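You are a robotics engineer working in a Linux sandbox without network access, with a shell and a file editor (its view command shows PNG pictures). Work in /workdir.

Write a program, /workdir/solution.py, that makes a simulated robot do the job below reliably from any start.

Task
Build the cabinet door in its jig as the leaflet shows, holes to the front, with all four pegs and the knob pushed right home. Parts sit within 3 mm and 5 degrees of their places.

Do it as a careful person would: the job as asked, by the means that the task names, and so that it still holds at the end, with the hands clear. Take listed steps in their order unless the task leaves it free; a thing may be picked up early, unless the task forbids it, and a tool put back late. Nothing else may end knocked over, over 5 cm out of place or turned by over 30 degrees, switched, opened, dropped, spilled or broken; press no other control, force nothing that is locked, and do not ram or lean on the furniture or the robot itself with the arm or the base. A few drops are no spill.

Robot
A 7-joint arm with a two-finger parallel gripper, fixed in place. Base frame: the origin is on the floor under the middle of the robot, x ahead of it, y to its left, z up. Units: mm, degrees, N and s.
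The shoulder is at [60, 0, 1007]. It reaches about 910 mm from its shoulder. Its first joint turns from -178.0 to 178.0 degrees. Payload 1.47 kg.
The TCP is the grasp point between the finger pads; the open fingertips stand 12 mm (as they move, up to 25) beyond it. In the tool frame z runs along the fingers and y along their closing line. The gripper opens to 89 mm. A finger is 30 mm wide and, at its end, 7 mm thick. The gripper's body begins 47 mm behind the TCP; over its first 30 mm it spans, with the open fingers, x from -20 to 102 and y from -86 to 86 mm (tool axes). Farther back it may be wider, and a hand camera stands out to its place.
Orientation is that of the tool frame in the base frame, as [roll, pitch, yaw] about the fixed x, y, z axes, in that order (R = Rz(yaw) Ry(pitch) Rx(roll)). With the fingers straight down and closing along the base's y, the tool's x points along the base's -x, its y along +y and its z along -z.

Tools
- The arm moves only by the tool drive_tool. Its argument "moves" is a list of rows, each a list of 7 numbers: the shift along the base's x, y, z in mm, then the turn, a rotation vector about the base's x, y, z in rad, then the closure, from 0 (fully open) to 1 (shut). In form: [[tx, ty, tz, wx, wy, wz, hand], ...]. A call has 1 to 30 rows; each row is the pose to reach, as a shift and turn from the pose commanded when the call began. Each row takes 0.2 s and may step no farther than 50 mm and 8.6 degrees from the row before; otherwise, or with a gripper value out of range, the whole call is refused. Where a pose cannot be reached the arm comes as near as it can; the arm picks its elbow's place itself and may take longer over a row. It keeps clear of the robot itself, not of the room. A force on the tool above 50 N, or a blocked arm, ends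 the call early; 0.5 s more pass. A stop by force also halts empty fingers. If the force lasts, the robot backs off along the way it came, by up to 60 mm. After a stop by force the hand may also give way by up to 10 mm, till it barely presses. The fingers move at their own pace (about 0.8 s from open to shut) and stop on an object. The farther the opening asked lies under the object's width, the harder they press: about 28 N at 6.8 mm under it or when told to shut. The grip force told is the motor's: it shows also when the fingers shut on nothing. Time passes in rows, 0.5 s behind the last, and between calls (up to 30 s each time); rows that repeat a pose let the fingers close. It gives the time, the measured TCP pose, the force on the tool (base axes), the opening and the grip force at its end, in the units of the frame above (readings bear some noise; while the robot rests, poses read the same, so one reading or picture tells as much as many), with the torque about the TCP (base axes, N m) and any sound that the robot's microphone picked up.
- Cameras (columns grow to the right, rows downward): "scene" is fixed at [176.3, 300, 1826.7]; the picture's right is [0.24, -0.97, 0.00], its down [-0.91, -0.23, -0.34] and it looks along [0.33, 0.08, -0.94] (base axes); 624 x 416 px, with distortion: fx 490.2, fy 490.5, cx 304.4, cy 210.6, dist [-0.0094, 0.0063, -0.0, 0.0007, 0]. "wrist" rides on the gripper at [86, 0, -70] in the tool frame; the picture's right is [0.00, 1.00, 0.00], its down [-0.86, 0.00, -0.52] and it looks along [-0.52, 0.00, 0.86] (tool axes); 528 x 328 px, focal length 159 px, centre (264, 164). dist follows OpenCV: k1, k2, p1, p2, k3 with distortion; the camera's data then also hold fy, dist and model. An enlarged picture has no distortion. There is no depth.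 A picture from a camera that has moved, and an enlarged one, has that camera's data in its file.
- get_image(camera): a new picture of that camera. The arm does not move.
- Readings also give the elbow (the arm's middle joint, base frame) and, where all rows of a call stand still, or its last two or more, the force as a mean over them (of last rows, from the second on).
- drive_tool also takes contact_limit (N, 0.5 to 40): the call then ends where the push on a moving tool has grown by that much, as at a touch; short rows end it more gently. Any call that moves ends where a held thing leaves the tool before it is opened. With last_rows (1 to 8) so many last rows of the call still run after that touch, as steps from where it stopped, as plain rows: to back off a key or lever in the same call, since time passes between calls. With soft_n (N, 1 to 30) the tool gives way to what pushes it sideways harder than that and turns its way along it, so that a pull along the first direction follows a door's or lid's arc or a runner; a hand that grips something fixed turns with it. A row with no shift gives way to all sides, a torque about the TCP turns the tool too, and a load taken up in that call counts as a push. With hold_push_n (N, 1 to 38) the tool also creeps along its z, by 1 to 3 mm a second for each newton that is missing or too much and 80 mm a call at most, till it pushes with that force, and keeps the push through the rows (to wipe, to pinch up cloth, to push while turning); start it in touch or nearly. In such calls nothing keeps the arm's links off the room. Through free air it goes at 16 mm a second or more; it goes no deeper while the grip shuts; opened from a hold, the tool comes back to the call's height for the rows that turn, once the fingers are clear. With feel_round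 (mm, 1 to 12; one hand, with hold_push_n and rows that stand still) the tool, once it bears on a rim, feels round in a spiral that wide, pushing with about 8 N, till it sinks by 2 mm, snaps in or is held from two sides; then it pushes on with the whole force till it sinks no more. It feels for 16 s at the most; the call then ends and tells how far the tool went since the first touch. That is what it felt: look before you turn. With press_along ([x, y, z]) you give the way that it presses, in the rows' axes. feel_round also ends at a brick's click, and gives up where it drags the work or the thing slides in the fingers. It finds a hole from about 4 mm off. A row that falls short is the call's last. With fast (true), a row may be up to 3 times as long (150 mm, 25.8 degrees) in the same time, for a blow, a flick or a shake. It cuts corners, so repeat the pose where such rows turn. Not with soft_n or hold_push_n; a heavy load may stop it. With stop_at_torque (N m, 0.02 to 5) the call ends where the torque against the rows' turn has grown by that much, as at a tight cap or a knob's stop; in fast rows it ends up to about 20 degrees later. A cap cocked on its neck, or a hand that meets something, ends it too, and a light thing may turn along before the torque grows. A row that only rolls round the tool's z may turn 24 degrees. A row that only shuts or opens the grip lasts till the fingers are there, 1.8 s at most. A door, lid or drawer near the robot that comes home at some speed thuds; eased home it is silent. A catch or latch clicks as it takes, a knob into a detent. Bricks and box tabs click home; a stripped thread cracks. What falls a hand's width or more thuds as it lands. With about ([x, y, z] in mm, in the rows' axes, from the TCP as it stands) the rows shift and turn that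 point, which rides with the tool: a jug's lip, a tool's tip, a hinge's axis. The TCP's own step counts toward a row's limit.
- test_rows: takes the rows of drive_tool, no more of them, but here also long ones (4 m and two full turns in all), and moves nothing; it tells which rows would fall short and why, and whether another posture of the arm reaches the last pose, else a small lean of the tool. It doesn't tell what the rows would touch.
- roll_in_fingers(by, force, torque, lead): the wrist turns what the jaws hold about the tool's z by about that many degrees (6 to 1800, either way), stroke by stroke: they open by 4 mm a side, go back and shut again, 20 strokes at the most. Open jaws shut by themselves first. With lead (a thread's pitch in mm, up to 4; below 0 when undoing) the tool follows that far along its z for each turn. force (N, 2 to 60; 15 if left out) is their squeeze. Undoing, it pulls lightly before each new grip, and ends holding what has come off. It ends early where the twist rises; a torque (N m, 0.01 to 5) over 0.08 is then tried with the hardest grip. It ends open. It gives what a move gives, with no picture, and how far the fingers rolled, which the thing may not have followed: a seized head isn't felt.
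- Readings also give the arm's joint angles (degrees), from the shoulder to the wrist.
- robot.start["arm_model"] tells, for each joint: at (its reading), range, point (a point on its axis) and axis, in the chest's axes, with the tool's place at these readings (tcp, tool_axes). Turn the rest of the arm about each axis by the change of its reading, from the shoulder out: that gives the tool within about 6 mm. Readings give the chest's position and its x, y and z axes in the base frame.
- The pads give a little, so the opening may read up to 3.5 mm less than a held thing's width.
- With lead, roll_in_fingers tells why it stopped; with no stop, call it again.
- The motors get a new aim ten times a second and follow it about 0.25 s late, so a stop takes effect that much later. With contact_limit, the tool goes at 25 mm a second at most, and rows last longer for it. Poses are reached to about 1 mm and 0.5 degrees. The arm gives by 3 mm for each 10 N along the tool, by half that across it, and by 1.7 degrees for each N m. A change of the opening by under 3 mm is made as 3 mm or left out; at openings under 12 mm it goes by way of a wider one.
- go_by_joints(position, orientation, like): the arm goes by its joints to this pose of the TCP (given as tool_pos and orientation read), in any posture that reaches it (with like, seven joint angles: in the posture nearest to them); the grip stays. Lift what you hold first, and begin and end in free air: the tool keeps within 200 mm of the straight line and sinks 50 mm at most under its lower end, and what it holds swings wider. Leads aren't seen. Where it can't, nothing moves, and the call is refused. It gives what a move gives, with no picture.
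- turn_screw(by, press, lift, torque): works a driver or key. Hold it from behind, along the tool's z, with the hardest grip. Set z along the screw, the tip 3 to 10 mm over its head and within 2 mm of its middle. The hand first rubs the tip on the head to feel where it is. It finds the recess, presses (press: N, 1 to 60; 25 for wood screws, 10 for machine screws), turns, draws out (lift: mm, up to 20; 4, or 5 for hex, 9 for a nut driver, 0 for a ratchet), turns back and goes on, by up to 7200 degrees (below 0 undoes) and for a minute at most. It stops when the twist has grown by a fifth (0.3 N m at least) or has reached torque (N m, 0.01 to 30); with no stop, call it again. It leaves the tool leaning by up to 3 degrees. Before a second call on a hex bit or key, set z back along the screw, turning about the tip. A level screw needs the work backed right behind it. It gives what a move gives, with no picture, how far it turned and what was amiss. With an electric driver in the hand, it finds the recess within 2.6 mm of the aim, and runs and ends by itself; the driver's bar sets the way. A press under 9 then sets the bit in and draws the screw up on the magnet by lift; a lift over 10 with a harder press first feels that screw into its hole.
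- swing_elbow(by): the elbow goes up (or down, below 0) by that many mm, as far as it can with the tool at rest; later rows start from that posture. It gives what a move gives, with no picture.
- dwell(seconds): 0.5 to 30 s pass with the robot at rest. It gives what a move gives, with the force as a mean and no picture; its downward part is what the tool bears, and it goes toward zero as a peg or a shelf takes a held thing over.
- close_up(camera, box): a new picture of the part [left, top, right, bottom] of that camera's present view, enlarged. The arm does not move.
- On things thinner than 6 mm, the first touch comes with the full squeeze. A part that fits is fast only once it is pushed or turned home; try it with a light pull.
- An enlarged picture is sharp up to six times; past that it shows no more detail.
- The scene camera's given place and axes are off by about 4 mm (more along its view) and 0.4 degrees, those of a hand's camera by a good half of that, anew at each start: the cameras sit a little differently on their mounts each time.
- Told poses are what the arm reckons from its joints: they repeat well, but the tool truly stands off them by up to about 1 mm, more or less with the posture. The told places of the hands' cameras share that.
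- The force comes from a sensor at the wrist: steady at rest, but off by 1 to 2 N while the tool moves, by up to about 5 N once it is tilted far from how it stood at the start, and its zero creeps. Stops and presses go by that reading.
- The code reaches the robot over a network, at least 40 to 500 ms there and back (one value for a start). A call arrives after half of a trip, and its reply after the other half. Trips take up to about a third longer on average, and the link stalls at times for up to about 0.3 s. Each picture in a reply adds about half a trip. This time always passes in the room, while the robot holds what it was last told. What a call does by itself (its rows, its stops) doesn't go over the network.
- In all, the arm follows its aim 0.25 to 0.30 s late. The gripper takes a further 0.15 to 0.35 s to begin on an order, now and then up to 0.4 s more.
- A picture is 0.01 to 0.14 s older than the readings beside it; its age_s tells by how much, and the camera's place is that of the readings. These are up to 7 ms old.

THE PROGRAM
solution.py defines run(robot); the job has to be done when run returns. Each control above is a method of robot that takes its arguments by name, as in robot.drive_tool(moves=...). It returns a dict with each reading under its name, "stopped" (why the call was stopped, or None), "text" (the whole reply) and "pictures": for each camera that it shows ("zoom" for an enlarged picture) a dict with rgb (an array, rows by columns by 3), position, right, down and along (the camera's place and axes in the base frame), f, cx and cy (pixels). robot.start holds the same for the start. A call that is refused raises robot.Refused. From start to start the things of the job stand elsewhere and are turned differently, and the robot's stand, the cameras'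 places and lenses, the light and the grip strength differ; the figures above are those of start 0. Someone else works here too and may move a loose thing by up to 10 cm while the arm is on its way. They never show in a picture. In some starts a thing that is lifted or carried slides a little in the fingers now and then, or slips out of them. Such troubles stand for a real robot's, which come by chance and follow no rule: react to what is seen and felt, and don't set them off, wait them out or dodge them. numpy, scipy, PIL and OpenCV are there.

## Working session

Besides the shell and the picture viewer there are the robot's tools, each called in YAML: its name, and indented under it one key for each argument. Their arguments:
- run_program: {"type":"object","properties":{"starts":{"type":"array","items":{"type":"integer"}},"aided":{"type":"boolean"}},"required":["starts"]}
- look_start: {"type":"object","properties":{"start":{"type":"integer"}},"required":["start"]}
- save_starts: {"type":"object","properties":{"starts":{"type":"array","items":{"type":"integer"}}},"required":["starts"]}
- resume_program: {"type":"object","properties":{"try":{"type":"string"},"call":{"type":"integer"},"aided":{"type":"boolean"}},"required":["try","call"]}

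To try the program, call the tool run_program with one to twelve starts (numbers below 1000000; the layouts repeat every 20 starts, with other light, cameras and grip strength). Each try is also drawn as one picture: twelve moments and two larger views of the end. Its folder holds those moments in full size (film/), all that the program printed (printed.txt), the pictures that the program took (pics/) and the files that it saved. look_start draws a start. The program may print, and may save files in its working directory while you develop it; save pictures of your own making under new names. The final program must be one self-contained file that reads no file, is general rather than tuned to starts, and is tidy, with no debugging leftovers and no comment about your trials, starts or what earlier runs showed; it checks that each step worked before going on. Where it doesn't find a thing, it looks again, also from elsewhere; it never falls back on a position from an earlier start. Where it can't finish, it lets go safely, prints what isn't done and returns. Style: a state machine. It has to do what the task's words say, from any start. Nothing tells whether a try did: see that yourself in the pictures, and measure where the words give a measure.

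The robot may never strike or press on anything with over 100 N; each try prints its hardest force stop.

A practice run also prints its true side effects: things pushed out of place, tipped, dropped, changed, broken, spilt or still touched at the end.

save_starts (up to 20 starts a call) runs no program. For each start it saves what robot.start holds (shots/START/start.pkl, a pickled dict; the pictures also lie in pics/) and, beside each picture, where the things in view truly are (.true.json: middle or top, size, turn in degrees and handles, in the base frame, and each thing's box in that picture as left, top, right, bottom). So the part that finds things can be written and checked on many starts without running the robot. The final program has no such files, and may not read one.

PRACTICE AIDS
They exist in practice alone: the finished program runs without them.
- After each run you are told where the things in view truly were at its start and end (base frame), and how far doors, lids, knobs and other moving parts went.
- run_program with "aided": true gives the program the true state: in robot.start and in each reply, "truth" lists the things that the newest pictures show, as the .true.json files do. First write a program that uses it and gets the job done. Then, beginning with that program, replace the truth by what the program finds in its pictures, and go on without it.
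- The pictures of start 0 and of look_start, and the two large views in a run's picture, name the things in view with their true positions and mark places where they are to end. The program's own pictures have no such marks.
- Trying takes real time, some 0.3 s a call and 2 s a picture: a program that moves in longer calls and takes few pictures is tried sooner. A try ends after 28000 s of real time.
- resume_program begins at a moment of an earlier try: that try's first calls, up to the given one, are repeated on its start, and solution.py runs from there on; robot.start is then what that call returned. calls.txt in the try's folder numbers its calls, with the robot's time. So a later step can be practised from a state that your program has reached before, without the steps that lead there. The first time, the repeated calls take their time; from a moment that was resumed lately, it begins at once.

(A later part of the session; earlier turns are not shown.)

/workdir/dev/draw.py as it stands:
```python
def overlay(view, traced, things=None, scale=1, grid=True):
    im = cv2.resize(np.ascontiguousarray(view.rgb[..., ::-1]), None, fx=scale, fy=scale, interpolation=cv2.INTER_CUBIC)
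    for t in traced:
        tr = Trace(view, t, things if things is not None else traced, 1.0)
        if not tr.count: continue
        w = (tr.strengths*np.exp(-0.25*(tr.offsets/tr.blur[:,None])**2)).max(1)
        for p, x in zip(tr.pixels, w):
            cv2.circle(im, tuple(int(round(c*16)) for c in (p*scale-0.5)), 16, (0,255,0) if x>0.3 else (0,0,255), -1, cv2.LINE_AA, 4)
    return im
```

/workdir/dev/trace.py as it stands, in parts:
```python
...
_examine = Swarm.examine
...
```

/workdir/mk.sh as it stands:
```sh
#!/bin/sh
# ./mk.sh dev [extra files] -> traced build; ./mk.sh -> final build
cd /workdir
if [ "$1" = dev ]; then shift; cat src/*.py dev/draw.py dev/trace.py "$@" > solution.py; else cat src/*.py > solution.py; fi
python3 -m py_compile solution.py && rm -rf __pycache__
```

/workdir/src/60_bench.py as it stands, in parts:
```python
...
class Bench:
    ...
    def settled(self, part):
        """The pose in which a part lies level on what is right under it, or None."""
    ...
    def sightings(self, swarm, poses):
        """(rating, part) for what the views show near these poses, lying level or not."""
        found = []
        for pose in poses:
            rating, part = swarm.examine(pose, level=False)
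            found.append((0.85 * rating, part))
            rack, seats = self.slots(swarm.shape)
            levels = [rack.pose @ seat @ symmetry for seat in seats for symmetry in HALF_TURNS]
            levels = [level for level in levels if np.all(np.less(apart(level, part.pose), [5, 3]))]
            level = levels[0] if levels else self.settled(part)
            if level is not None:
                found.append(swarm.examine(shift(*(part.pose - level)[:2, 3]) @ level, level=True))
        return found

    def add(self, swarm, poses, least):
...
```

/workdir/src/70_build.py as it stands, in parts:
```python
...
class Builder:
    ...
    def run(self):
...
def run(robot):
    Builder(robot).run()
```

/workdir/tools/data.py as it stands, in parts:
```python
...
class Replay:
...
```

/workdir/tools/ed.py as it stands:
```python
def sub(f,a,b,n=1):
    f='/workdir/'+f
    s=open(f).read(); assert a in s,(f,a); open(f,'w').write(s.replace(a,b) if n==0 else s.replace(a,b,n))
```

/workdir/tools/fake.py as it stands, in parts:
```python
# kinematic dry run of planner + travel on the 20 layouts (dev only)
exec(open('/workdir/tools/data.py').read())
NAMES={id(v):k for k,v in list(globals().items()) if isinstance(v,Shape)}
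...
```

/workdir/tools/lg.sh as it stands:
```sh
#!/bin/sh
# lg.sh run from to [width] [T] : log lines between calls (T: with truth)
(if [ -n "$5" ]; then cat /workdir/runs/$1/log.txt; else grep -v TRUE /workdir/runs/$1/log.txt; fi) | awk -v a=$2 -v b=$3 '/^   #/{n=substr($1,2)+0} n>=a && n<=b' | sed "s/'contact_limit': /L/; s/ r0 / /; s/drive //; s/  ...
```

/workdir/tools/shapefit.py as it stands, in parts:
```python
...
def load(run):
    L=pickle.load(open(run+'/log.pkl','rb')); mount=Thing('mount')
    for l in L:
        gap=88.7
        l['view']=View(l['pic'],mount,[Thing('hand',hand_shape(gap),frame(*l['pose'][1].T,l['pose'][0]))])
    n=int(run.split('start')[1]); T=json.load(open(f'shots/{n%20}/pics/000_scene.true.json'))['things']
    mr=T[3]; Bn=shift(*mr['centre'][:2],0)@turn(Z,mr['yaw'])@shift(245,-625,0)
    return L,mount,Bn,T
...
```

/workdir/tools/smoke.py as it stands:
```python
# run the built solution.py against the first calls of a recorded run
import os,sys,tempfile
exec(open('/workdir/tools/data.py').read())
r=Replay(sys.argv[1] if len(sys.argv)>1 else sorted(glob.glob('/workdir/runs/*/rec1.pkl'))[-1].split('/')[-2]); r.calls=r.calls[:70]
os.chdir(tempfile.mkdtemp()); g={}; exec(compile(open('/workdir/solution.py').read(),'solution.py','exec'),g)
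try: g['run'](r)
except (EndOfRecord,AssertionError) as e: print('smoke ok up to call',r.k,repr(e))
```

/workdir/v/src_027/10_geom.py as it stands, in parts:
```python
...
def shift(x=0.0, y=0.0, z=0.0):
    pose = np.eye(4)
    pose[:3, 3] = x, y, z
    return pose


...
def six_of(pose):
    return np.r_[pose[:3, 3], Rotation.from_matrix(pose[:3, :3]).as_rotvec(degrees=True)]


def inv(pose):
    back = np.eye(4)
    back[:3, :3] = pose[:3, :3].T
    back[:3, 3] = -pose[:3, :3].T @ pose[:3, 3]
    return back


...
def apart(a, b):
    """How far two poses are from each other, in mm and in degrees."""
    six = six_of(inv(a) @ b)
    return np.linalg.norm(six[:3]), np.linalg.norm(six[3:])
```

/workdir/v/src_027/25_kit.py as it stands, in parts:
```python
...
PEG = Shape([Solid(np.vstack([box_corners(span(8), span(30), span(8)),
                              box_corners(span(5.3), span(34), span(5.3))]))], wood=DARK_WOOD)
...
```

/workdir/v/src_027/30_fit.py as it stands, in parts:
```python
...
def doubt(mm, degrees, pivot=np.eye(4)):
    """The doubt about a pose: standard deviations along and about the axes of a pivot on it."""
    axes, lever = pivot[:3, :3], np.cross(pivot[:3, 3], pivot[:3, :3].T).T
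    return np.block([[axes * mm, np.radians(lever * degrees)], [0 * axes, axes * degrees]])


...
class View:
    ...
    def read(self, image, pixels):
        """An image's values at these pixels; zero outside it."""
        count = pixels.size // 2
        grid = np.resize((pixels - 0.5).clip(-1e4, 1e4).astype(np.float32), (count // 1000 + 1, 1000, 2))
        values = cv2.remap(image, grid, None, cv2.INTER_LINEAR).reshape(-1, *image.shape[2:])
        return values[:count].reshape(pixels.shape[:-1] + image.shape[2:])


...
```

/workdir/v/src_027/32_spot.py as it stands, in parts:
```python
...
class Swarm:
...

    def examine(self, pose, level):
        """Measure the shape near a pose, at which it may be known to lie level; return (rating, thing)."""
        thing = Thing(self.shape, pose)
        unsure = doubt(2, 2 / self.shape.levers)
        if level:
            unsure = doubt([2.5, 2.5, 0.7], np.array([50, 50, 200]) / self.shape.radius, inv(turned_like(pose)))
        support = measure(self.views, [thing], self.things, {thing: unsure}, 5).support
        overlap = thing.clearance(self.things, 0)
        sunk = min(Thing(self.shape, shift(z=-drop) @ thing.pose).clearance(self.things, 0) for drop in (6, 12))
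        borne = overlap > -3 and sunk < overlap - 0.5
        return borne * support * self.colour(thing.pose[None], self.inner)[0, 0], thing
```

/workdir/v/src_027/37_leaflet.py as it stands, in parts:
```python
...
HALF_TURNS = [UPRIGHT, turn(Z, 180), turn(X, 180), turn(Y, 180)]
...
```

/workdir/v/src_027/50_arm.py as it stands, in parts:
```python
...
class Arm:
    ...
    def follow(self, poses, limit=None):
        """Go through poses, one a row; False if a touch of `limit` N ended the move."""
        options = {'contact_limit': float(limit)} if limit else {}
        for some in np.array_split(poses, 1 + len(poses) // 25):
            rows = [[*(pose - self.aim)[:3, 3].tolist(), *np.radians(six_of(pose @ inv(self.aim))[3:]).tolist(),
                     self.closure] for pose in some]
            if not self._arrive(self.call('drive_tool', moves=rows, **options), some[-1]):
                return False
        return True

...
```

View /workdir/runs/028_start150/m024.jpg

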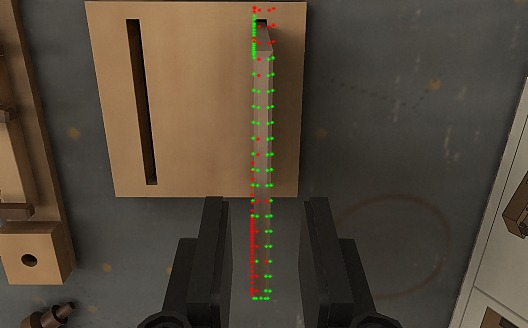

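```bash
cd /workdir && python3 - <<'E'
exec(open('tools/ed.py').read())
sub('src/60_bench.py','''        """(rating, part) for what the views show near these poses, lying level or not."""
        found = []
        for pose in poses:
            rating, part = swarm.examine(pose, level=False)
            found.append((0.85 * rating, part))
            rack, seats = self.slots(swarm.shape)
            levels = [rack.pose @ seat @ symmetry for seat in seats for symmetry in HALF_TURNS]
            levels = [level for level in levels if np.all(np.less(apart(level, part.pose), [5, 3]))]
            level = levels[0] if levels else self.settled(part)
            if level is not None:
                found.append(swarm.examine(shift(*(part.pose - level)[:2, 3]) @ level, level=True))
        return found
''','''        """(rating, part) for what the views show near these poses: lying anyhow, standing in a slot, or level."""
        rack, seats = self.slots(swarm.shape)
        slots, found = [rack.pose @ seat @ flip for seat in seats for flip in HALF_TURNS], []
        for pose in poses:
            rating, part = swarm.examine(pose, level=False)
            found.append((0.85 * rating, part))
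            near = [slot for slot in slots for guess in (pose, part.pose) if np.less(apart(slot, guess), [5, 3]).all()]
            if near and swarm.shape is not PEG:
                found.append(swarm.examine(near[0], level=True, play=0.6))
            elif (level := self.settled(part)) is not None:
                found.append(swarm.examine(level, level=True))
        return found
''')
sub('src/32_spot.py','def examine(self, pose, level):','def examine(self, pose, level, play=2.5):')
sub('src/32_spot.py','doubt([2.5, 2.5, 0.7], np','doubt([play, play, 0.7], np')
sub('dev/trace.py','''def examine(self, pose, level):
    r, t = _examine(self, pose, level);''','''def examine(self, pose, level, **k):
    r, t = _examine(self, pose, level, **k);''')
E
grep -H "confirm False" runs/02[3-8]*/log.txt | cut -c1-200
cat > /tmp/r2.py <<'E'
exec(open('/workdir/tools/data.py').read())
NAMES={id(v):k for k,v in list(globals().items()) if isinstance(v,Shape)}
_c=Bench.confirm
def c(self,views,part):
    s=_c(self,views,part); print(NAMES[id(part.shape)],s,six_of(inv(self.jig.pose)@part.pose).round(1)); return s
Bench.confirm=c
r=Replay(sys.argv[1]); b=Builder(r)
try: b.run()
except (EndOfRecord,AssertionError) as e: print(r.k,repr(e))
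E
export OMP_NUM_THREADS=1; python3 /tmp/r2.py 028_start150 > /tmp/o1 & python3 /tmp/r2.py 028_start148 > /tmp/o2; wait; cat /tmp/o1 /tmp/o2
```

```text
runs/026_start116/log.txt:  M044 confirm False 15/ 0/ 0/ 0/ 0/ PEG at [ 423.  -134.6   23.1] d [0. 0. 0.] [0. 0. 0.] ERR [229.9   9.2  -2.9]
HINGE_STILE True [  7.4 -67.   22.5   0.   -0.    0.4]
END_RAIL True [-244.8 -140.3   88.6    0.1   -0.2   -0. ]
MIDDLE_RAIL True [-245.1  -60.4   88.6   -0.3   -0.2  179.9]
END_RAIL True [-245.    20.2   89.1    0.2   -0.1  179.8]
grasp: the part has left the fingers
END_RAIL True [-245.5   19.9   88.8    0.3   -0.1  179.4]
PANEL True [260.5 -45.2  68.6   0.1  -0.2  -0.1]
PANEL True [259.5  24.6  69.   -0.4   0.    0. ]
grasp: the fingers did not close on the right panel as they should
201 AssertionError((201, 'drive_tool', 'swing_elbow'))
HINGE_STILE True [ -2.3 -95.3  23.    0.    0.1  -7.6]
END_RAIL True [-246.  -140.6   89.3    0.3    0.3   -0.1]
MIDDLE_RAIL True [-246.2  -60.9   89.4    0.4   -0.4  179.8]
END_RAIL True [-245.9   19.    88.7    0.2   -0.3  179.8]
PANEL True [260.3 -44.5  69.1   0.3  -0.   -0.2]
PANEL True [259.7  25.4  68.6  -0.1   0.1  -0.1]
KNOB_STILE True [ -20.6 -162.3   23.     0.    -0.     3. ]
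PEG True [ 268.4 -137.7   25.6    3.1  -90.1    2.7]
PEG True [ 321.2 -140.1   26.  -127.1    0.7 -126.9]
PEG True [ 223.3 -138.4   26.3   -2.5  -89.9   -3.5]
PEG True [ 222.5 -137.7   25.6   -2.8  -90.    -3.1]
PEG True [ 194.4 -137.4   26.     0.1   -0.7  179.1]
KNOB True [ 373.  -139.3   31.7  -89.8   -0.5    0. ]
The door is built.
```

```bash
cd /workdir && grep -n "play" src/32_spot.py src/60_bench.py | head -4; cat > tools/moved.py <<'E'
# parts that moved while the hand was far from them
import pickle,glob,sys,numpy as np
def recs(run):
    for f in sorted(glob.glob(f'{run}/rec*.pkl'),key=lambda s:int(s.split('rec')[-1][:-4])):
        with open(f,'rb') as h:
            while 1:
                try: yield pickle.load(h)
                except Exception: break
for p in sys.argv[1:]:
  for run in sorted(glob.glob(f'/workdir/runs/{p}*')):
    last={}; drop=-99
    for n,r in enumerate(recs(run)):
        r=r[2] if isinstance(r,tuple) else r
        if 'left the tool' in r.get('text',''): break
        for t in r.get('truth') or []:
            if t['name'] in('hinge stile','knob stile','wooden knob','middle rail','leaflet') and 'tool_pos' in r:
                c=np.array(t['centre']); o=last.get(t['name'])
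                if o is not None and np.linalg.norm(c-o)>6 and abs(c[2]-o[2])<3 and np.linalg.norm(c-r['tool_pos'])>110: print(run[-12:],n,t['name'],o,c)
                last[t['name']]=c
E
python3 tools/moved.py 026 027 028
```

```text
src/32_spot.py:153:    def examine(self, pose, level, play=2.5):
src/32_spot.py:158:            unsure = doubt([play, play, 0.7], np.array([50, 50, 200]) / self.shape.radius, inv(turned_like(pose)))
src/60_bench.py:112:                found.append(swarm.examine(near[0], level=True, play=0.6))
026_start101 317 knob stile [520. 308. 957.] [526. 315. 958.]
026_start101 329 knob stile [525. 312. 958.] [520. 308. 957.]
026_start101 356 knob stile [520. 308. 957.] [525. 313. 958.]
026_start101 370 knob stile [526. 314. 958.] [520. 307. 957.]
026_start103 313 knob stile [484. 343. 957.] [491. 350. 958.]
026_start103 326 knob stile [488. 348. 958.] [484. 343. 957.]
026_start103 350 knob stile [484. 343. 957.] [491. 350. 958.]
026_start103 362 knob stile [490. 349. 958.] [484. 343. 957.]
026_start103 398 knob stile [488. 348. 958.] [484. 343. 957.]
026_start109 312 knob stile [484. 343. 957.] [491. 350. 958.]
026_start109 324 knob stile [490. 349. 958.] [484. 343. 957.]
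026_start109 349 knob stile [484. 343. 957.] [488. 348. 958.]
026_start109 365 knob stile [489. 348. 958.] [484. 343. 957.]
026_start109 400 knob stile [489. 349. 958.] [484. 343. 957.]
026_start114 336 knob stile [590. 379. 957.] [596. 386. 958.]
026_start114 349 knob stile [596. 385. 958.] [590. 379. 957.]
026_start114 391 knob stile [597. 386. 958.] [590. 379. 957.]
026_start117 316 knob stile [484. 485. 957.] [491. 492. 958.]
026_start117 329 knob stile [488. 490. 958.] [483. 485. 957.]
026_start117 355 knob stile [483. 485. 957.] [490. 492. 958.]
026_start117 369 knob stile [490. 492. 958.] [483. 485. 957.]
027_start100 341 knob stile [483. 485. 957.] [490. 492. 958.]
027_start100 355 knob stile [488. 491. 958.] [483. 486. 957.]
027_start100 381 knob stile [483. 486. 957.] [490. 493. 958.]
027_start100 394 knob stile [489. 491. 958.] [483. 485. 957.]
027_start100 430 knob stile [490. 491. 958.] [484. 485. 957.]
027_start116 318 knob stile [484. 485. 957.] [491. 492. 958.]
027_start116 331 knob stile [490. 491. 958.] [484. 485. 957.]
027_start116 358 knob stile [484. 485. 957.] [491. 492. 958.]
027_start116 371 knob stile [489. 490. 958.] [484. 484. 957.]
027_start122 321 knob stile [413. 343. 957.] [419. 349. 958.]
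027_start122 333 knob stile [420. 350. 958.] [413. 343. 957.]
027_start122 363 knob stile [413. 343. 957.] [420. 350. 958.]
027_start122 373 knob stile [418. 348. 958.] [413. 343. 957.]
027_start123 368 knob stile [491. 349. 958.] [484. 343. 957.]
027_start123 395 knob stile [484. 343. 957.] [491. 350. 958.]
027_start123 404 knob stile [491. 350. 958.] [484. 343. 957.]
027_start129 316 knob stile [484. 344. 957.] [490. 351. 958.]
027_start129 327 knob stile [491. 350. 958.] [484. 343. 957.]
027_start129 355 knob stile [484. 343. 957.] [490. 349. 958.]
027_start129 370 knob stile [490. 349. 958.] [484. 343. 957.]
027_start132 316 knob stile [590. 378. 957.] [595. 383. 958.]
027_start132 330 knob stile [596. 384. 958.] [590. 378. 957.]
027_start132 356 knob stile [590. 378. 957.] [597. 385. 958.]
027_start132 368 knob stile [595. 383. 958.] [590. 378. 957.]
027_start132 409 knob stile [594. 383. 958.] [590. 378. 957.]
027_start138 314 knob stile [448. 450. 957.] [455. 456. 958.]
027_start138 327 knob stile [454. 455. 958.] [448. 450. 957.]
027_start138 353 knob stile [448. 450. 957.] [455. 457. 958.]
027_start138 365 knob stile [454. 455. 958.] [448. 450. 957.]
027_start138 405 knob stile [454. 455. 958.] [448. 450. 957.]
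028_start140 322 knob stile [484. 485. 957.] [490. 492. 958.]
028_start140 334 knob stile [489. 491. 958.] [483. 485. 957.]
028_start140 361 knob stile [483. 485. 957.] [490. 492. 958.]
028_start140 374 knob stile [489. 491. 958.] [484. 485. 957.]
028_start140 411 knob stile [489. 490. 958.] [484. 485. 957.]
028_start144 346 knob stile [555. 343. 957.] [562. 350. 958.]
028_start144 360 knob stile [562. 350. 958.] [555. 343. 957.]
028_start144 385 knob stile [555. 343. 957.] [562. 350. 958.]
028_start144 397 knob stile [562. 349. 958.] [555. 343. 957.]
028_start144 437 knob stile [562. 349. 958.] [555. 343. 957.]
028_start146 316 knob stile [378. 379. 957.] [385. 385. 958.]
028_start146 329 knob stile [384. 385. 958.] [378. 379. 957.]
028_start146 358 knob stile [378. 379. 957.] [383. 383. 958.]
028_start146 372 knob stile [384. 384. 958.] [378. 378. 957.]
028_start147 314 knob stile [449. 379. 957.] [455. 386. 958.]
028_start147 327 knob stile [454. 384. 958.] [448. 379. 957.]
028_start147 354 knob stile [448. 379. 957.] [455. 385. 958.]
028_start147 367 knob stile [455. 385. 958.] [449. 379. 957.]
028_start147 404 knob stile [454. 384. 958.] [448. 379. 957.]
028_start148 326 knob stile [454. 384. 958.] [448. 379. 957.]
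028_start148 353 knob stile [448. 379. 957.] [453. 383. 958.]
028_start148 366 knob stile [454. 385. 958.] [448. 379. 957.]
028_start148 411 knob stile [455. 386. 958.] [448. 379. 957.]
028_start151 343 knob stile [454. 312. 958.] [449. 307. 957.]
028_start151 370 knob stile [449. 307. 957.] [456. 314. 958.]
028_start151 382 knob stile [454. 313. 958.] [449. 307. 957.]
```

```bash
cd /workdir && export OMP_NUM_THREADS=1; ./mk.sh dev; python3 tools/smoke.py 028_start148 2>&1 | tail -3
```

```text
smoke ok up to call 70 EndOfRecord()
```

run_program:
  starts: [152,153,154,155,156,157,159,162,163]
  aided: true

```text
start 152: the program ran to its end; ended at 875 s after 527 calls; force stops 0; side effects: none; picture: runs/029_start152/film.png
truly, at the start (base frame, mm): hinge stile middle [531.0, 331.0, 762.0], turned -41.0 degrees; knob stile middle [463.0, 247.0, 762.0], turned -48.0 degrees; end rail middle [318.0, 453.0, 829.0], turned -45.0 degrees; middle rail middle [375.0, 509.0, 829.0], turned -45.0 degrees; end rail middle [431.0, 566.0, 829.0], turned 135.0 degrees; door panel middle [742.0, 163.0, 808.0], turned -45.0 degrees; door panel middle [792.0, 212.0, 808.0], turned -45.0 degrees; square peg middle [630.0, 138.0, 766.0], turned -48.0 degrees; square peg middle [661.0, 110.0, 766.0], turned -45.0 degrees; square peg middle [692.0, 77.0, 766.0], turned -51.0 degrees; square peg middle [720.0, 53.0, 766.0], turned -44.0 degrees; wooden knob middle [818.0, -41.0, 751.0], turned 37.0 degrees
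truly, at the end (base frame, mm): hinge stile middle [590.0, 379.0, 802.0], turned -45.0 degrees; knob stile middle [463.0, 247.0, 762.0], turned -48.0 degrees; end rail middle [500.0, 469.0, 880.0], turned -45.0 degrees; middle rail middle [591.0, 379.0, 880.0], turned -45.0 degrees; end rail middle [681.0, 289.0, 880.0], turned 135.0 degrees; door panel middle [546.0, 424.0, 879.0], turned -45.0 degrees; door panel middle [552.0, 266.0, 743.0], turned -42.0 degrees; square peg middle [630.0, 138.0, 766.0], turned -48.0 degrees; square peg middle [661.0, 110.0, 766.0], turned -45.0 degrees; square peg middle [692.0, 77.0, 766.0], turned -51.0 degrees; square peg middle [720.0, 53.0, 766.0], turned -44.0 degrees; wooden knob middle [818.0, -41.0, 751.0], turned 37.0 degrees
fit: the right panel does not go in
fit: the right panel does not go in
approach: there is no way to grip the right panel
approach: there is no way to grip the right panel
approach: there is no way to grip the right panel
approach: there is no way to grip the right panel
approach: there is no way to grip the right panel
approach: there is no way to grip the right panel
approach: there is no way to grip the right panel
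approach: there is no way to grip the right panel
Not done: right panel, knob stile, lower left peg, lower right peg, upper left peg, upper right peg, knob

start 153: the program ran to its end; ended at 812 s after 431 calls; force stops 0; side effects: none; picture: runs/029_start153/film.png
truly, at the start (base frame, mm): hinge stile middle [343.0, 344.0, 762.0], turned -43.0 degrees; knob stile middle [278.0, 289.0, 762.0], turned -50.0 degrees; end rail middle [141.0, 488.0, 829.0], turned -45.0 degrees; middle rail middle [198.0, 545.0, 829.0], turned -45.0 degrees; end rail middle [254.0, 601.0, 829.0], turned 135.0 degrees; door panel middle [566.0, 198.0, 808.0], turned -45.0 degrees; door panel middle [615.0, 248.0, 808.0], turned -45.0 degrees; square peg middle [451.0, 176.0, 766.0], turned -50.0 degrees; square peg middle [484.0, 145.0, 766.0], turned -45.0 degrees; square peg middle [507.0, 122.0, 766.0], turned -53.0 degrees; square peg middle [532.0, 103.0, 766.0], turned -47.0 degrees; wooden knob middle [612.0, -2.0, 751.0], turned -12.0 degrees
truly, at the end (base frame, mm): hinge stile middle [413.0, 414.0, 802.0], turned -45.0 degrees; knob stile middle [413.0, 414.0, 957.0], turned -45.0 degrees; end rail middle [323.0, 504.0, 880.0], turned -45.0 degrees; middle rail middle [413.0, 414.0, 880.0], turned -45.0 degrees; end rail middle [503.0, 324.0, 880.0], turned 135.0 degrees; door panel middle [368.0, 458.0, 879.0], turned -45.0 degrees; door panel middle [458.0, 369.0, 879.0], turned -45.0 degrees; square peg middle [315.0, 497.0, 810.0], turned -45.0 degrees; square peg middle [496.0, 316.0, 810.0], turned -45.0 degrees; square peg middle [315.0, 497.0, 950.0], turned -45.0 degrees; square peg middle [496.0, 316.0, 950.0], turned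 -45.0 degrees; wooden knob middle [450.0, 352.0, 961.0], turned 135.0 degrees
The door is built.

start 154: the program ran to its end; ended at 757 s after 464 calls; force stops 0; side effects: none; picture: runs/029_start154/film.png
truly, at the start (base frame, mm): hinge stile middle [522.0, 332.0, 762.0], turned -40.0 degrees; knob stile middle [491.0, 266.0, 762.0], turned -42.0 degrees; end rail middle [318.0, 453.0, 829.0], turned -45.0 degrees; middle rail middle [375.0, 509.0, 829.0], turned -45.0 degrees; end rail middle [431.0, 566.0, 829.0], turned 135.0 degrees; door panel middle [742.0, 163.0, 808.0], turned -45.0 degrees; door panel middle [792.0, 212.0, 808.0], turned -45.0 degrees; square peg middle [633.0, 138.0, 766.0], turned -45.0 degrees; square peg middle [649.0, 116.0, 766.0], turned -45.0 degrees; square peg middle [689.0, 81.0, 766.0], turned -45.0 degrees; square peg middle [708.0, 61.0, 766.0], turned -45.0 degrees; wooden knob middle [788.0, -9.0, 751.0], turned 180.0 degrees
truly, at the end (base frame, mm): hinge stile middle [590.0, 378.0, 802.0], turned -45.0 degrees; knob stile middle [590.0, 378.0, 957.0], turned -45.0 degrees; end rail middle [500.0, 469.0, 880.0], turned -45.0 degrees; middle rail middle [590.0, 378.0, 880.0], turned -45.0 degrees; end rail middle [680.0, 288.0, 880.0], turned 135.0 degrees; door panel middle [545.0, 423.0, 879.0], turned -45.0 degrees; door panel middle [635.0, 333.0, 879.0], turned -45.0 degrees; square peg middle [673.0, 280.0, 810.0], turned -45.0 degrees; square peg middle [492.0, 461.0, 810.0], turned -45.0 degrees; square peg middle [492.0, 461.0, 950.0], turned -44.0 degrees; square peg middle [673.0, 281.0, 950.0], turned -45.0 degrees; wooden knob middle [627.0, 316.0, 961.0], turned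 -47.0 degrees
carry: a pose is out of reach
The door is built.

start 155: the program ran to its end; ended at 643 s after 407 calls; force stops 0; side effects: none; picture: runs/029_start155/film.png
truly, at the start (base frame, mm): hinge stile middle [394.0, 250.0, 762.0], turned -49.0 degrees; knob stile middle [322.0, 188.0, 762.0], turned -43.0 degrees; end rail middle [177.0, 382.0, 829.0], turned -45.0 degrees; middle rail middle [233.0, 438.0, 829.0], turned -45.0 degrees; end rail middle [290.0, 495.0, 829.0], turned 135.0 degrees; door panel middle [601.0, 92.0, 808.0], turned -45.0 degrees; door panel middle [651.0, 142.0, 808.0], turned -45.0 degrees; square peg middle [487.0, 76.0, 766.0], turned -53.0 degrees; square peg middle [511.0, 45.0, 766.0], turned -40.0 degrees; square peg middle [542.0, 16.0, 766.0], turned -40.0 degrees; square peg middle [576.0, -18.0, 766.0], turned -45.0 degrees; wooden knob middle [614.0, -55.0, 772.0], turned -45.0 degrees
truly, at the end (base frame, mm): hinge stile middle [448.0, 307.0, 802.0], turned -45.0 degrees; knob stile middle [448.0, 308.0, 957.0], turned -45.0 degrees; end rail middle [358.0, 398.0, 880.0], turned -45.0 degrees; middle rail middle [448.0, 308.0, 880.0], turned -45.0 degrees; end rail middle [539.0, 217.0, 880.0], turned 135.0 degrees; door panel middle [403.0, 353.0, 879.0], turned -45.0 degrees; door panel middle [494.0, 262.0, 879.0], turned -45.0 degrees; square peg middle [531.0, 210.0, 950.0], turned -45.0 degrees; square peg middle [531.0, 210.0, 810.0], turned -45.0 degrees; square peg middle [351.0, 391.0, 950.0], turned -45.0 degrees; square peg middle [351.0, 390.0, 810.0], turned 135.0 degrees; wooden knob middle [485.0, 246.0, 961.0], turned -45.0 degrees
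The door is built.

start 156: the program ran to its end; ended at 791 s after 420 calls; force stops 0; side effects: none; picture: runs/029_start156/film.png
truly, at the start (base frame, mm): hinge stile middle [414.0, 409.0, 762.0], turned -48.0 degrees; knob stile middle [339.0, 367.0, 762.0], turned -47.0 degrees; end rail middle [212.0, 559.0, 829.0], turned -45.0 degrees; middle rail middle [269.0, 615.0, 829.0], turned -45.0 degrees; end rail middle [325.0, 672.0, 829.0], turned 135.0 degrees; door panel middle [636.0, 269.0, 808.0], turned -45.0 degrees; door panel middle [686.0, 318.0, 808.0], turned -45.0 degrees; square peg middle [519.0, 246.0, 766.0], turned -48.0 degrees; square peg middle [543.0, 225.0, 766.0], turned -46.0 degrees; square peg middle [576.0, 194.0, 766.0], turned -41.0 degrees; square peg middle [612.0, 159.0, 766.0], turned -45.0 degrees; wooden knob middle [683.0, 85.0, 751.0], turned -176.0 degrees
truly, at the end (base frame, mm): hinge stile middle [484.0, 484.0, 802.0], turned -45.0 degrees; knob stile middle [484.0, 485.0, 957.0], turned -45.0 degrees; end rail middle [393.0, 575.0, 880.0], turned -45.0 degrees; middle rail middle [484.0, 485.0, 880.0], turned -45.0 degrees; end rail middle [574.0, 394.0, 880.0], turned 135.0 degrees; door panel middle [438.0, 530.0, 879.0], turned 135.0 degrees; door panel middle [528.0, 440.0, 879.0], turned -45.0 degrees; square peg middle [386.0, 567.0, 810.0], turned -45.0 degrees; square peg middle [567.0, 387.0, 810.0], turned -45.0 degrees; square peg middle [386.0, 568.0, 950.0], turned -45.0 degrees; square peg middle [567.0, 387.0, 950.0], turned -45.0 degrees; wooden knob middle [520.0, 423.0, 961.0], turned -45.0 degrees
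The door is built.

start 157: the program ran to its end; ended at 1274 s after 704 calls; force stops 1, the hardest at 50 N; side effects: none; picture: runs/029_start157/film.png
truly, at the start (base frame, mm): hinge stile middle [412.0, 447.0, 762.0], turned -50.0 degrees; knob stile middle [387.0, 373.0, 762.0], turned -52.0 degrees; end rail middle [212.0, 559.0, 829.0], turned -45.0 degrees; middle rail middle [269.0, 615.0, 829.0], turned -45.0 degrees; end rail middle [325.0, 672.0, 829.0], turned 135.0 degrees; door panel middle [636.0, 269.0, 808.0], turned -45.0 degrees; door panel middle [686.0, 318.0, 808.0], turned -45.0 degrees; square peg middle [530.0, 240.0, 766.0], turned -54.0 degrees; square peg middle [555.0, 216.0, 766.0], turned -45.0 degrees; square peg middle [583.0, 187.0, 766.0], turned -45.0 degrees; square peg middle [610.0, 160.0, 766.0], turned -60.0 degrees; wooden knob middle [660.0, 82.0, 751.0], turned -2.0 degrees
truly, at the end (base frame, mm): hinge stile middle [484.0, 484.0, 802.0], turned -45.0 degrees; knob stile middle [484.0, 485.0, 957.0], turned -45.0 degrees; end rail middle [394.0, 575.0, 880.0], turned -45.0 degrees; middle rail middle [484.0, 485.0, 880.0], turned -45.0 degrees; end rail middle [461.0, 293.0, 762.0], turned -112.0 degrees; door panel middle [439.0, 530.0, 879.0], turned 135.0 degrees; door panel middle [529.0, 440.0, 879.0], turned -45.0 degrees; square peg middle [566.0, 387.0, 810.0], turned -45.0 degrees; square peg middle [386.0, 567.0, 810.0], turned 135.0 degrees; square peg middle [386.0, 567.0, 950.0], turned -45.0 degrees; square peg middle [567.0, 387.0, 949.0], turned -45.0 degrees; wooden knob middle [467.0, 326.0, 751.0], turned 119.0 degrees
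approach: stopped in row 18: the held thing left the tool; the commanded pose is now the measured one
fit: the lower right peg has slid too far in the fingers
carry: stopped in row 4: the force on the tool passed its limit at 50 N (the readings are from after the stop); the commanded pose is now the measured one
fit: the part has left the fingers
Not done: knob

start 159: the program ran to its end; ended at 646 s after 416 calls; force stops 0; side effects: none; picture: runs/029_start159/film.png
truly, at the start (base frame, mm): hinge stile middle [398.0, 295.0, 762.0], turned -41.0 degrees; knob stile middle [308.0, 257.0, 762.0], turned -49.0 degrees; end rail middle [177.0, 453.0, 829.0], turned -45.0 degrees; middle rail middle [233.0, 509.0, 829.0], turned -45.0 degrees; end rail middle [290.0, 566.0, 829.0], turned 135.0 degrees; door panel middle [601.0, 163.0, 808.0], turned -45.0 degrees; door panel middle [650.0, 212.0, 808.0], turned -45.0 degrees; square peg middle [496.0, 138.0, 766.0], turned -46.0 degrees; square peg middle [515.0, 113.0, 766.0], turned -49.0 degrees; square peg middle [550.0, 83.0, 766.0], turned -49.0 degrees; square peg middle [576.0, 53.0, 766.0], turned -45.0 degrees; wooden knob middle [671.0, -24.0, 751.0], turned 121.0 degrees
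truly, at the end (base frame, mm): hinge stile middle [448.0, 378.0, 802.0], turned -45.0 degrees; knob stile middle [448.0, 379.0, 957.0], turned -45.0 degrees; end rail middle [359.0, 468.0, 880.0], turned -45.0 degrees; middle rail middle [449.0, 378.0, 880.0], turned -45.0 degrees; end rail middle [539.0, 288.0, 880.0], turned 135.0 degrees; door panel middle [404.0, 423.0, 879.0], turned -45.0 degrees; door panel middle [494.0, 332.0, 879.0], turned -45.0 degrees; square peg middle [531.0, 281.0, 950.0], turned -45.0 degrees; square peg middle [531.0, 281.0, 810.0], turned -45.0 degrees; square peg middle [351.0, 461.0, 810.0], turned 135.0 degrees; square peg middle [351.0, 461.0, 950.0], turned -45.0 degrees; wooden knob middle [485.0, 316.0, 961.0], turned 139.0 degrees
The door is built.

start 162: the program ran to its end; ended at 791 s after 443 calls; force stops 0; side effects: none; picture: runs/029_start162/film.png
truly, at the start (base frame, mm): hinge stile middle [379.0, 268.0, 762.0], turned -47.0 degrees; knob stile middle [296.0, 252.0, 762.0], turned -46.0 degrees; end rail middle [141.0, 417.0, 829.0], turned -45.0 degrees; middle rail middle [198.0, 474.0, 829.0], turned -45.0 degrees; end rail middle [254.0, 530.0, 829.0], turned 135.0 degrees; door panel middle [566.0, 127.0, 808.0], turned -45.0 degrees; door panel middle [615.0, 177.0, 808.0], turned -45.0 degrees; square peg middle [462.0, 100.0, 766.0], turned -52.0 degrees; square peg middle [489.0, 69.0, 766.0], turned -40.0 degrees; square peg middle [517.0, 37.0, 766.0], turned -40.0 degrees; square peg middle [541.0, 23.0, 766.0], turned -47.0 degrees; wooden knob middle [614.0, -63.0, 760.0], turned -64.0 degrees
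truly, at the end (base frame, mm): hinge stile middle [413.0, 343.0, 802.0], turned -45.0 degrees; knob stile middle [414.0, 343.0, 957.0], turned -45.0 degrees; end rail middle [323.0, 433.0, 880.0], turned -45.0 degrees; middle rail middle [413.0, 343.0, 880.0], turned -45.0 degrees; end rail middle [504.0, 252.0, 880.0], turned 135.0 degrees; door panel middle [368.0, 388.0, 879.0], turned -45.0 degrees; door panel middle [458.0, 298.0, 879.0], turned -45.0 degrees; square peg middle [497.0, 245.0, 950.0], turned -45.0 degrees; square peg middle [316.0, 425.0, 950.0], turned -45.0 degrees; square peg middle [496.0, 245.0, 810.0], turned -45.0 degrees; square peg middle [315.0, 425.0, 810.0], turned 135.0 degrees; wooden knob middle [450.0, 281.0, 961.0], turned -45.0 degrees
The door is built.

start 163: the program ran to its end; ended at 689 s after 311 calls; force stops 0; side effects: none; picture: runs/029_start163/film.png
truly, at the start (base frame, mm): hinge stile middle [433.0, 281.0, 762.0], turned -42.0 degrees; knob stile middle [371.0, 244.0, 762.0], turned -45.0 degrees; end rail middle [212.0, 417.0, 829.0], turned -45.0 degrees; middle rail middle [269.0, 474.0, 829.0], turned -45.0 degrees; end rail middle [325.0, 530.0, 829.0], turned 135.0 degrees; door panel middle [636.0, 127.0, 808.0], turned -45.0 degrees; door panel middle [686.0, 177.0, 808.0], turned -45.0 degrees; square peg middle [526.0, 104.0, 766.0], turned -39.0 degrees; square peg middle [566.0, 61.0, 766.0], turned -46.0 degrees; square peg middle [583.0, 46.0, 766.0], turned -45.0 degrees; square peg middle [612.0, 18.0, 766.0], turned -45.0 degrees; wooden knob middle [649.0, -20.0, 772.0], turned -45.0 degrees
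truly, at the end (base frame, mm): hinge stile middle [485.0, 343.0, 802.0], turned -45.0 degrees; knob stile middle [370.0, 244.0, 762.0], turned -45.0 degrees; end rail middle [395.0, 434.0, 880.0], turned -45.0 degrees; middle rail middle [485.0, 343.0, 880.0], turned -45.0 degrees; end rail middle [575.0, 253.0, 880.0], turned 135.0 degrees; door panel middle [343.0, 329.0, 771.0], turned -45.0 degrees; door panel middle [439.0, 389.0, 879.0], turned -45.0 degrees; square peg middle [526.0, 104.0, 766.0], turned -39.0 degrees; square peg middle [566.0, 61.0, 766.0], turned -46.0 degrees; square peg middle [583.0, 46.0, 766.0], turned -45.0 degrees; square peg middle [612.0, 18.0, 766.0], turned -45.0 degrees; wooden knob middle [649.0, -20.0, 772.0], turned -45.0 degrees
carry: the part has left the fingers
Not done: right panel, knob stile, lower left peg, lower right peg, upper left peg, upper right peg, knob
```

```bash
cd /workdir; grep -n "^== \(approach\|check\|recover\)\|TROUBLE" runs/029_start157/log.txt | head -30; sh tools/lg.sh 029_start157 100 150 210 T
```

```text
63:== approach hinge stile cpu 37 
95:== check hinge stile cpu 38 
97:== approach left rail cpu 38 
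128:== check left rail cpu 42 
130:== approach middle rail cpu 43 
164:== check middle rail cpu 44 
166:== approach right rail cpu 44 
208:== check right rail cpu 49 
210:== approach left panel cpu 49 
218:!! TROUBLE stopped in row 18: the held thing left the tool; the commanded pose is now the measured one
219:== recover left panel cpu 71 
234:== approach left panel cpu 93 
280:== check left panel cpu 119 
282:== approach right panel cpu 120 
326:== check right panel cpu 139 
328:== approach knob stile cpu 140 
363:== check knob stile cpu 141 
365:== approach lower left peg cpu 141 
437:== check lower left peg cpu 144 
440:== approach lower right peg cpu 144 
492:!! TROUBLE the lower right peg has slid too far in the fingers
493:== recover lower right peg cpu 146 
598:== approach lower right peg cpu 148 
652:== check lower right peg cpu 149 
655:== approach upper left peg cpu 149 
752:== check upper left peg cpu 151 
755:== approach upper right peg cpu 151 
826:== check upper right peg cpu 152 
829:== approach knob cpu 153 
857:!! TROUBLE stopped in row 4: the force on the tool passed its limit at 50 N (the readings are from after the stop); the commanded pose is now the measured one
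 #100 t190 n1 [0. 0. 25.] -> [0.5 -0.8 273.6] F [0 0 0] gap 35.3 
 #101 t195 n20 [-123.3 12.5 -1.] r139 -> [-123.4 12.2 273.] F [1 0 1] gap 35.3 
 #102 t200 n19 [-122. -14.1 5.2] r132 -> [-245.1 -2.1 276.7] F [1 0 -1] gap 35.3 
 #103 t201 swing -> [-244.8 -1.4 278.2] F [0 0 -1] gap 35.3 [53 37 29 66 -28 66 -142]
 #104 t203 n6 [-0.2 -0.3 -85.5] -> [-245.4 -2.3 192.] F [1 0 0] gap 35.3 
 M014 confirm True 73/ 72 END_RAIL at [-244.9 20.2 88.7] d [0.4 0.1 -0.7] [-0.3 -0. 0.1] err [0.1 -0.2 -0.3]
== grasp right rail cpu 45 grip w45 c15 gap 61 [-0. 0.3 -0.95] HOME
 #106 t206 n1 [0. 0. 0.] -> [-245.5 -2.4 192.1] F [1 0 0] gap 61.1 
 #107 t206 n1 [0.5 0.7 -0.5] -> [-244.5 -1.8 192.1] F [1 0 0] gap 61.1 
 #108 t210 n3 [-0.2 18.3 -57.2] {L8.0} -> [-244.8 16.8 134.3] F [0 0 0] gap 61.1 
 #109 t212 n1 [0. 0. 0.] -> [-244.7 16.8 134.5] F [0 0 0] gap 44.7 
 TRUE end rail [-244.3 21.1 89.] y-179 t90
 #110 t214 n2 [0. 0. 35.] {L38.0} -> [-244.8 16.5 170.] F [0 0 -1] gap 44.7 
 TRUE end rail [-244.3 21.1 125.] y-179 t90
== carry right rail cpu 45 
 #111 t221 n14 [55.3 -158.6 280.] -> [-189.5 -141.5 449.2] F [1 0 -1] gap 44.7 
 TRUE end rail [-189.3 -137.4 404.] y-179 t90
 #112 t225 n18 [110.2 31.5 -62.3] r125 -> [-79.2 -110.1 387.4] F [0 0 -1] gap 44.7 
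 TRUE end rail [-86.8 -92.9 346.] y55 t114
 #113 t230 n17 [103.3 28.7 -58.3] r118 -> [24.3 -81.3 329.4] F [1 0 -1] gap 44.7 
 TRUE end rail [32.8 -65.4 287.] y-61 t114
 #114 t234 n17 [103.6 28.2 -58.3] r118 -> [127.3 -53.4 270.3] F [1 0 -1] gap 44.7 
 TRUE end rail [127.5 -50. 225.] y180 t90
 #115 t235 n4 [0. -0. -49.9] -> [127.5 -53.4 220.1] F [1 0 -1] gap 44.7 
 TRUE end rail [127.5 -48.5 175.] y180 t90
 M015 sight 0.73 END_RAIL at [127.3 -48.3 175.2] d [0. 1.6 0.8] [-0.4 -0.4 0.] err [-0.2 0.2 0.2] host [0. 0.3 0.3 0.1 0. -0.] proud 34.9
== fit right rail cpu 49 
 #119 t240 n2 [0.4 48. -0.4] r1 {L6.0} -> [128.3 -5.3 219.8] F [1 0 -1] gap 44.7 
 TRUE end rail [128.3 -1.2 174.] y180 t89
 TRUE end rail [128.3 -1.2 175.] y180 t89
 M016 sight 0.76 END_RAIL at [128.1 -0.2 174.6] d [0.1 -0.3 -0.3] [-0.1 -0. 0.] err [-0.2 0.9 -0.4] host [-0.3 0. -0.2 -0.2 0. -0.] proud 34.8
 #123 t242 n1 [-0.4 0.9 0.] {L6.0} -> [127.6 -4.8 219.7] F [0 0 -1] gap 44.7 
 TRUE end rail [127.6 -0.5 174.] y180 t89
 #124 t246 n13 [0. 0. -19.1] {L5.0} -> [127.6 -4.2 201.2] F [0 0 -1] gap 44.7 
 TRUE end rail [126.9 0.2 156.] y180 t89
 TRUE middle rail [0.3 1.1 140.] y-0 t90
 #125 t249 n13 [0. 0. -19.1] {L5.0} -> [127.4 -3.9 185.3] F [0 -2 4] gap 44.7 
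 TRUE end rail [127.6 1. 140.] y180 t90
== release right rail cpu 49 
 #126 t251 n1 [0. 0. 0.] -> [127.5 -3.9 185.4] F [0 0 0] gap 60.5 
 #127 t253 n5 [0.4 -18.9 56.9] -> [128. -24. 238.7] F [1 0 -1] gap 60.5 
== check right rail cpu 49 
 M017 sight 0.77 END_RAIL at [127.4 0.7 139.7] d [0.1 0.2 -0.1] [-0.2 -0.1 0.1] err [-0.2 -0.3 -0.3] host [-0.3 0.1 -0.3 -0.1 0. 0.] proud 0.1
== approach left panel cpu 49 
 #131 t278 n1 [0. 0. 0.] -> [127.8 -23.7 238.8] F [1 0 0] gap 26.5 
 #132 t280 n2 [0. 0. 50.] -> [128.1 -23.4 288.6] F [1 0 -1] gap 26.0 
 TRUE end rail [127.6 1. 190.] y180 t90
 #133 t284 n20 [39.2 -36.1 -32.8] r138 -> [161.3 -55. 258.] F [0 0 0] gap 18.5 row 18: the held thing left the tool
 TRUE door panel [260.5 -44.4 69.] y-0 t90
 TRUE end rail [118.3 -132.7 23.] y-110 t91
 TRUE knob stile [10.1 -150.3 23.] y-8 t90
!! TROUBLE row 18: the held thing left the tool
== recover left panel cpu 71 
== let_go left panel cpu 71 
== look_around left panel cpu 71 
 #134 t287 n9 [-121.3 -65. 52.] r62 -> [40.6 -120.2 310.3] F [0 0 0] gap 22.5 
 TRUE door panel [259.8 -45.1 69.] y-0 t90
 TRUE end rail [116.9 -132.7 22.] y-85 t90
 TRUE knob stile [10.1 -150.3 22.] y-8 t90
 #135 t289 n1 [0. 0. 0.] -> [40.4 -119.8 310.4] F [1 0 0] gap 88.4 
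 #139 t293 n5 [-40.4 115. 9.8] r25 -> [0.8 -4.7 320.5] F [1 0 0] gap 88.4 
 #142 t298 n19 [-120.3 -225.1 -65.2] r131 -> [-119.2 -229.9 255.3] F [0 0 0] gap 88.4 
 #145 t304 n19 [201.2 42.8 -5.3] r131 -> [81.4 -187.2 249.9] F [1 0 0] gap 88.8 
 #146 t309 n19 [218.5 -42.9 5.2] r131 -> [300.5 -230.3 255.2] F [0 0 -1] gap 88.4 
 M018 stock 8 mounts [array([-3.5, -1.1, 0.4, -0.1, -0. , 0.2]), array([-2. , -0.9, -7.6, 0.1, -0.5, -0.3])] 
 found KNOB_STILE 0.70 [10. -150. 23. 0. 0. -8.] err [-0.1 0.3 0.6]
 found KNOB 0.33 [409. -160. 11. -26. -159. 22.] err [0.2 0.5 -0.3]
== approach left panel cpu 93 
```

```bash
cd /workdir && awk '/== approach right panel/{p=1} p' runs/029_start152/log.txt | sed "s/'contact_limit': /L/; s/ r0 / /; s/drive //; s/  */ /g; s/\[ /[/g; s/ \]/]/g; s/stopped in row/row/; s/; the commanded pose is now.*//" | cut -c1-170 | head -75
```

```text
== approach right panel cpu 66 
 #171 t326 n3 [0. 0. 50.] -> [-91.1 -0.4 284.8] F [0 -1 0] gap 22.0 
 #172 t330 n13 [133.9 -5.5 -12.2] r91 -> [42.1 -5.1 273.5] F [0 -1 0] gap 22.0 
 #173 t333 n13 [153. -44.5 14.6] r91 -> [195.7 -49.9 288.2] F [0 -1 0] gap 22.0 
 #174 t336 n10 [35.6 66. -125.] -> [231.1 16.4 162.9] F [0 -1 0] gap 22.0 
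 M024 confirm True 60/ 56 PANEL at [260.1 25.1 69.] d [-0. 0. 0.1] [-0.4 -0.6 0.2] err [-0.8 -0.2 1.]
== grasp right panel cpu 71 grip w6 c8 gap 30 [0.41 0.05 -0.91] HOME
 #176 t338 n1 [0. 0. 0.] -> [230.4 16.5 162.7] F [0 -1 0] gap 30.1 
 #177 t340 n1 [9.9 0.7 -0.1] r1 -> [240.5 16.7 162.9] F [0 0 -1] gap 30.1 
 #178 t343 n3 [24.8 2.8 -54.5] {L8.0} -> [265.9 19.5 108.4] F [0 0 0] gap 30.1 
 #179 t344 n1 [0. 0. 0.] -> [265.5 20. 108.3] F [0 1 0] gap 5.9 
 TRUE door panel [260.9 22.5 69.] y0 t94
 #180 t346 n2 [0. 0. 35.] {L38.0} -> [265.1 20. 143.2] F [0 -1 -1] gap 5.9 
 TRUE door panel [260.2 21.8 103.] y0 t93
== carry right panel cpu 71 
 #181 t349 n4 [-25.9 -44. 85.] -> [239.4 -24.7 228.5] F [0 -1 -1] gap 5.9 
 TRUE door panel [234. -22.8 189.] y0 t93
 #182 t351 n6 [-174.9 -40.2 128.6] r3 -> [64.1 -64.8 357.5] F [0 -1 -1] gap 5.9 
 TRUE door panel [58.7 -65.2 317.] y0 t90
 #183 t352 n2 [5. 14.3 -25.1] -> [69.7 -50. 331.5] F [0 -1 -1] gap 5.9 
 TRUE door panel [64.3 -49.7 292.] y0 t90
 TRUE door panel [63.6 -50.4 292.] y0 t90
 M025 sight 0.85 PANEL at [57.7 -50.3 298.5] d [-6.2 -0.3 6.6] [0.1 6. -0.1] ERR [-5.9 0.1 6.5] host [-0.6 0.4 0.1 -0.2 -0. 0.] proud 158.8
== fit right panel cpu 73 
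 #187 t357 n3 [1.9 51.6 -5.3] r6 {L6.0} -> [71.3 1.6 326.7] F [0 -1 -1] gap 5.9 
 TRUE door panel [70. 1.2 286.] y0 t90
 M026 sight 0.73 PANEL at [62.7 1. 292.7] d [-0.1 -0.1 0.] [-0. 0.1 -0.] ERR [-7.3 -0.3 6.7] host [-0.9 -0.1 0.3 -0.2 -0. 0.] proud 152.9
 #191 t359 n1 [-0.1 -0.7 0.] {L6.0} -> [71.5 1.5 326.5] F [0 0 -1] gap 5.9 
 #192 t362 n24 [0. 0. -36.] {L5.0} -> [71.3 0.8 321.6] F [0 -1 0] gap 5.9 row 8: touch 
 TRUE door panel [70.7 0.5 281.] y0 t90
 #193 t362 n1 [-0. 0. 4.] -> [71.2 0.9 325.] F [0 -1 -1] gap 5.9 
 TRUE door panel [70.7 0.5 285.] y0 t90
 #194 t364 n1 [0.2 -1.3 0.] {L6.0} -> [71.8 -0.3 325.5] F [0 -1 -1] gap 5.9 
 TRUE door panel [70. -0.2 285.] y0 t90
 #195 t366 n24 [0. 0. -35.9] {L5.0} -> [71. -0.8 321.3] F [0 -1 0] gap 5.9 row 7: touch 
 TRUE door panel [70. -0.2 281.] y0 t90
 #196 t367 n1 [-0. 0. 4.] -> [71.9 -0.3 325.1] F [0 -1 -1] gap 5.9 
 TRUE door panel [70.7 -0.9 285.] y0 t90
 #197 t368 n1 [-0.5 2.6 0.] {L6.0} -> [70.9 1.9 325.4] F [0 -1 -1] gap 5.9 
 TRUE door panel [70. 1.2 285.] y0 t90
 #198 t370 n24 [0. 0. -36.] {L5.0} -> [70.5 2.1 321.2] F [0 -1 0] gap 5.9 row 7: touch 
 TRUE door panel [69.3 1.9 281.] y0 t90
 #199 t371 n1 [0. 0. 4.] -> [70.6 2.2 325.] F [0 -1 -1] gap 5.9 
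 TRUE door panel [69.3 1.9 285.] y0 t90
 #200 t372 n1 [2.3 -1.3 0.] {L6.0} -> [73.3 1.2 324.8] F [0 0 -1] gap 5.9 
 TRUE door panel [72.8 1.2 285.] y0 t90
 #201 t374 n24 [0. 0. -35.9] {L5.0} -> [73. 1.1 321.5] F [0 0 0] gap 5.9 row 8: touch 
 TRUE door panel [72.1 0.5 281.] y0 t90
 #202 t375 n1 [-0. 0. 4.] -> [72.9 1. 325.2] F [0 0 -1] gap 5.9 
 TRUE door panel [72.1 0.5 285.] y0 t90
 #203 t376 n1 [-3. -0.1 0.] {L6.0} -> [70.7 1.1 325.3] F [0 0 -1] gap 5.9 
 TRUE door panel [69.3 0.5 285.] y0 t89
 #204 t378 n24 [0. 0. -36.] {L5.0} -> [69.9 0.9 321.2] F [0 -1 0] gap 5.9 row 7: touch 
 TRUE door panel [68.6 -0.2 281.] y0 t89
 #205 t379 n1 [0. 0. 4.] -> [70.6 1.4 325.] F [0 0 -1] gap 5.9 
 #206 t380 n1 [3.8 -0.4 0.] r1 {L6.0} -> [73.9 0.7 325.4] F [0 0 -1] gap 5.9 
 TRUE door panel [73.5 0.5 285.] y0 t90
 #207 t382 n24 [0. 0. -35.9] {L5.0} -> [73.8 1.1 321.5] F [0 -1 -1] gap 5.9 row 7: touch 
 TRUE door panel [72.8 1.2 281.] y0 t90
 #208 t383 n1 [-0. 0. 4.] -> [74.4 -0.3 325.3] F [0 0 -1] gap 5.9 
 #209 t384 n1 [-6.1 1.2 0.] r1 {L6.0} -> [67.9 1.7 325.4] F [0 0 -1] gap 5.9 
 TRUE door panel [67.2 1.2 285.] y0 t90
 #210 t386 n24 [0. 0. -35.6] {L5.0} -> [67.6 1.6 320.9] F [0 0 0] gap 5.9 row 8: touch 
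 TRUE door panel [67.2 1.2 281.] y0 t90
 #211 t387 n1 [0. 0. 4.] -> [68.1 2.3 324.4] F [0 0 -1] gap 5.9 
 TRUE door panel [66.5 1.9 284.] y0 t90
 #212 t388 n1 [-0. 0. 12.4] {L25.0} -> [68.1 1.7 337.1] F [0 -1 -1] gap 5.9 
 TRUE door panel [67.2 1.2 297.] y0 t90
 #213 t391 n2 [0. -50. 0.] {L6.0} -> [68.3 -48.4 336.7] F [0 0 -1] gap 5.9 
 TRUE door panel [67.2 -48.3 296.] y0 t90
 M027 sight 0.73 PANEL at [59.7 -48.8 302.7] d [-0.1 0.3 -0.] [-0.1 -0.1 0.] ERR [-7.5 -0.5 6.7] host [-0.8 0.1 0.1 -0.2 0. 0.] proud 162.8
 #217 t395 n3 [3.4 49.2 -10.1] r1 {L6.0} -> [71.4 1.2 327.1] F [0 -1 -1] gap 5.9 
 TRUE door panel [70.7 0.5 287.] y0 t90
 TRUE door panel [70.7 0.5 286.] y0 t90
 M028 sight 0.75 PANEL at [62.9 0.6 293.] d [0.2 -0.4 -0.1] [0.1 -0.1 0.1] ERR [-7.8 0.1 6.] host [-0.6 0.1 0.3 -0.2 -0. 0.] proud 153.2
```

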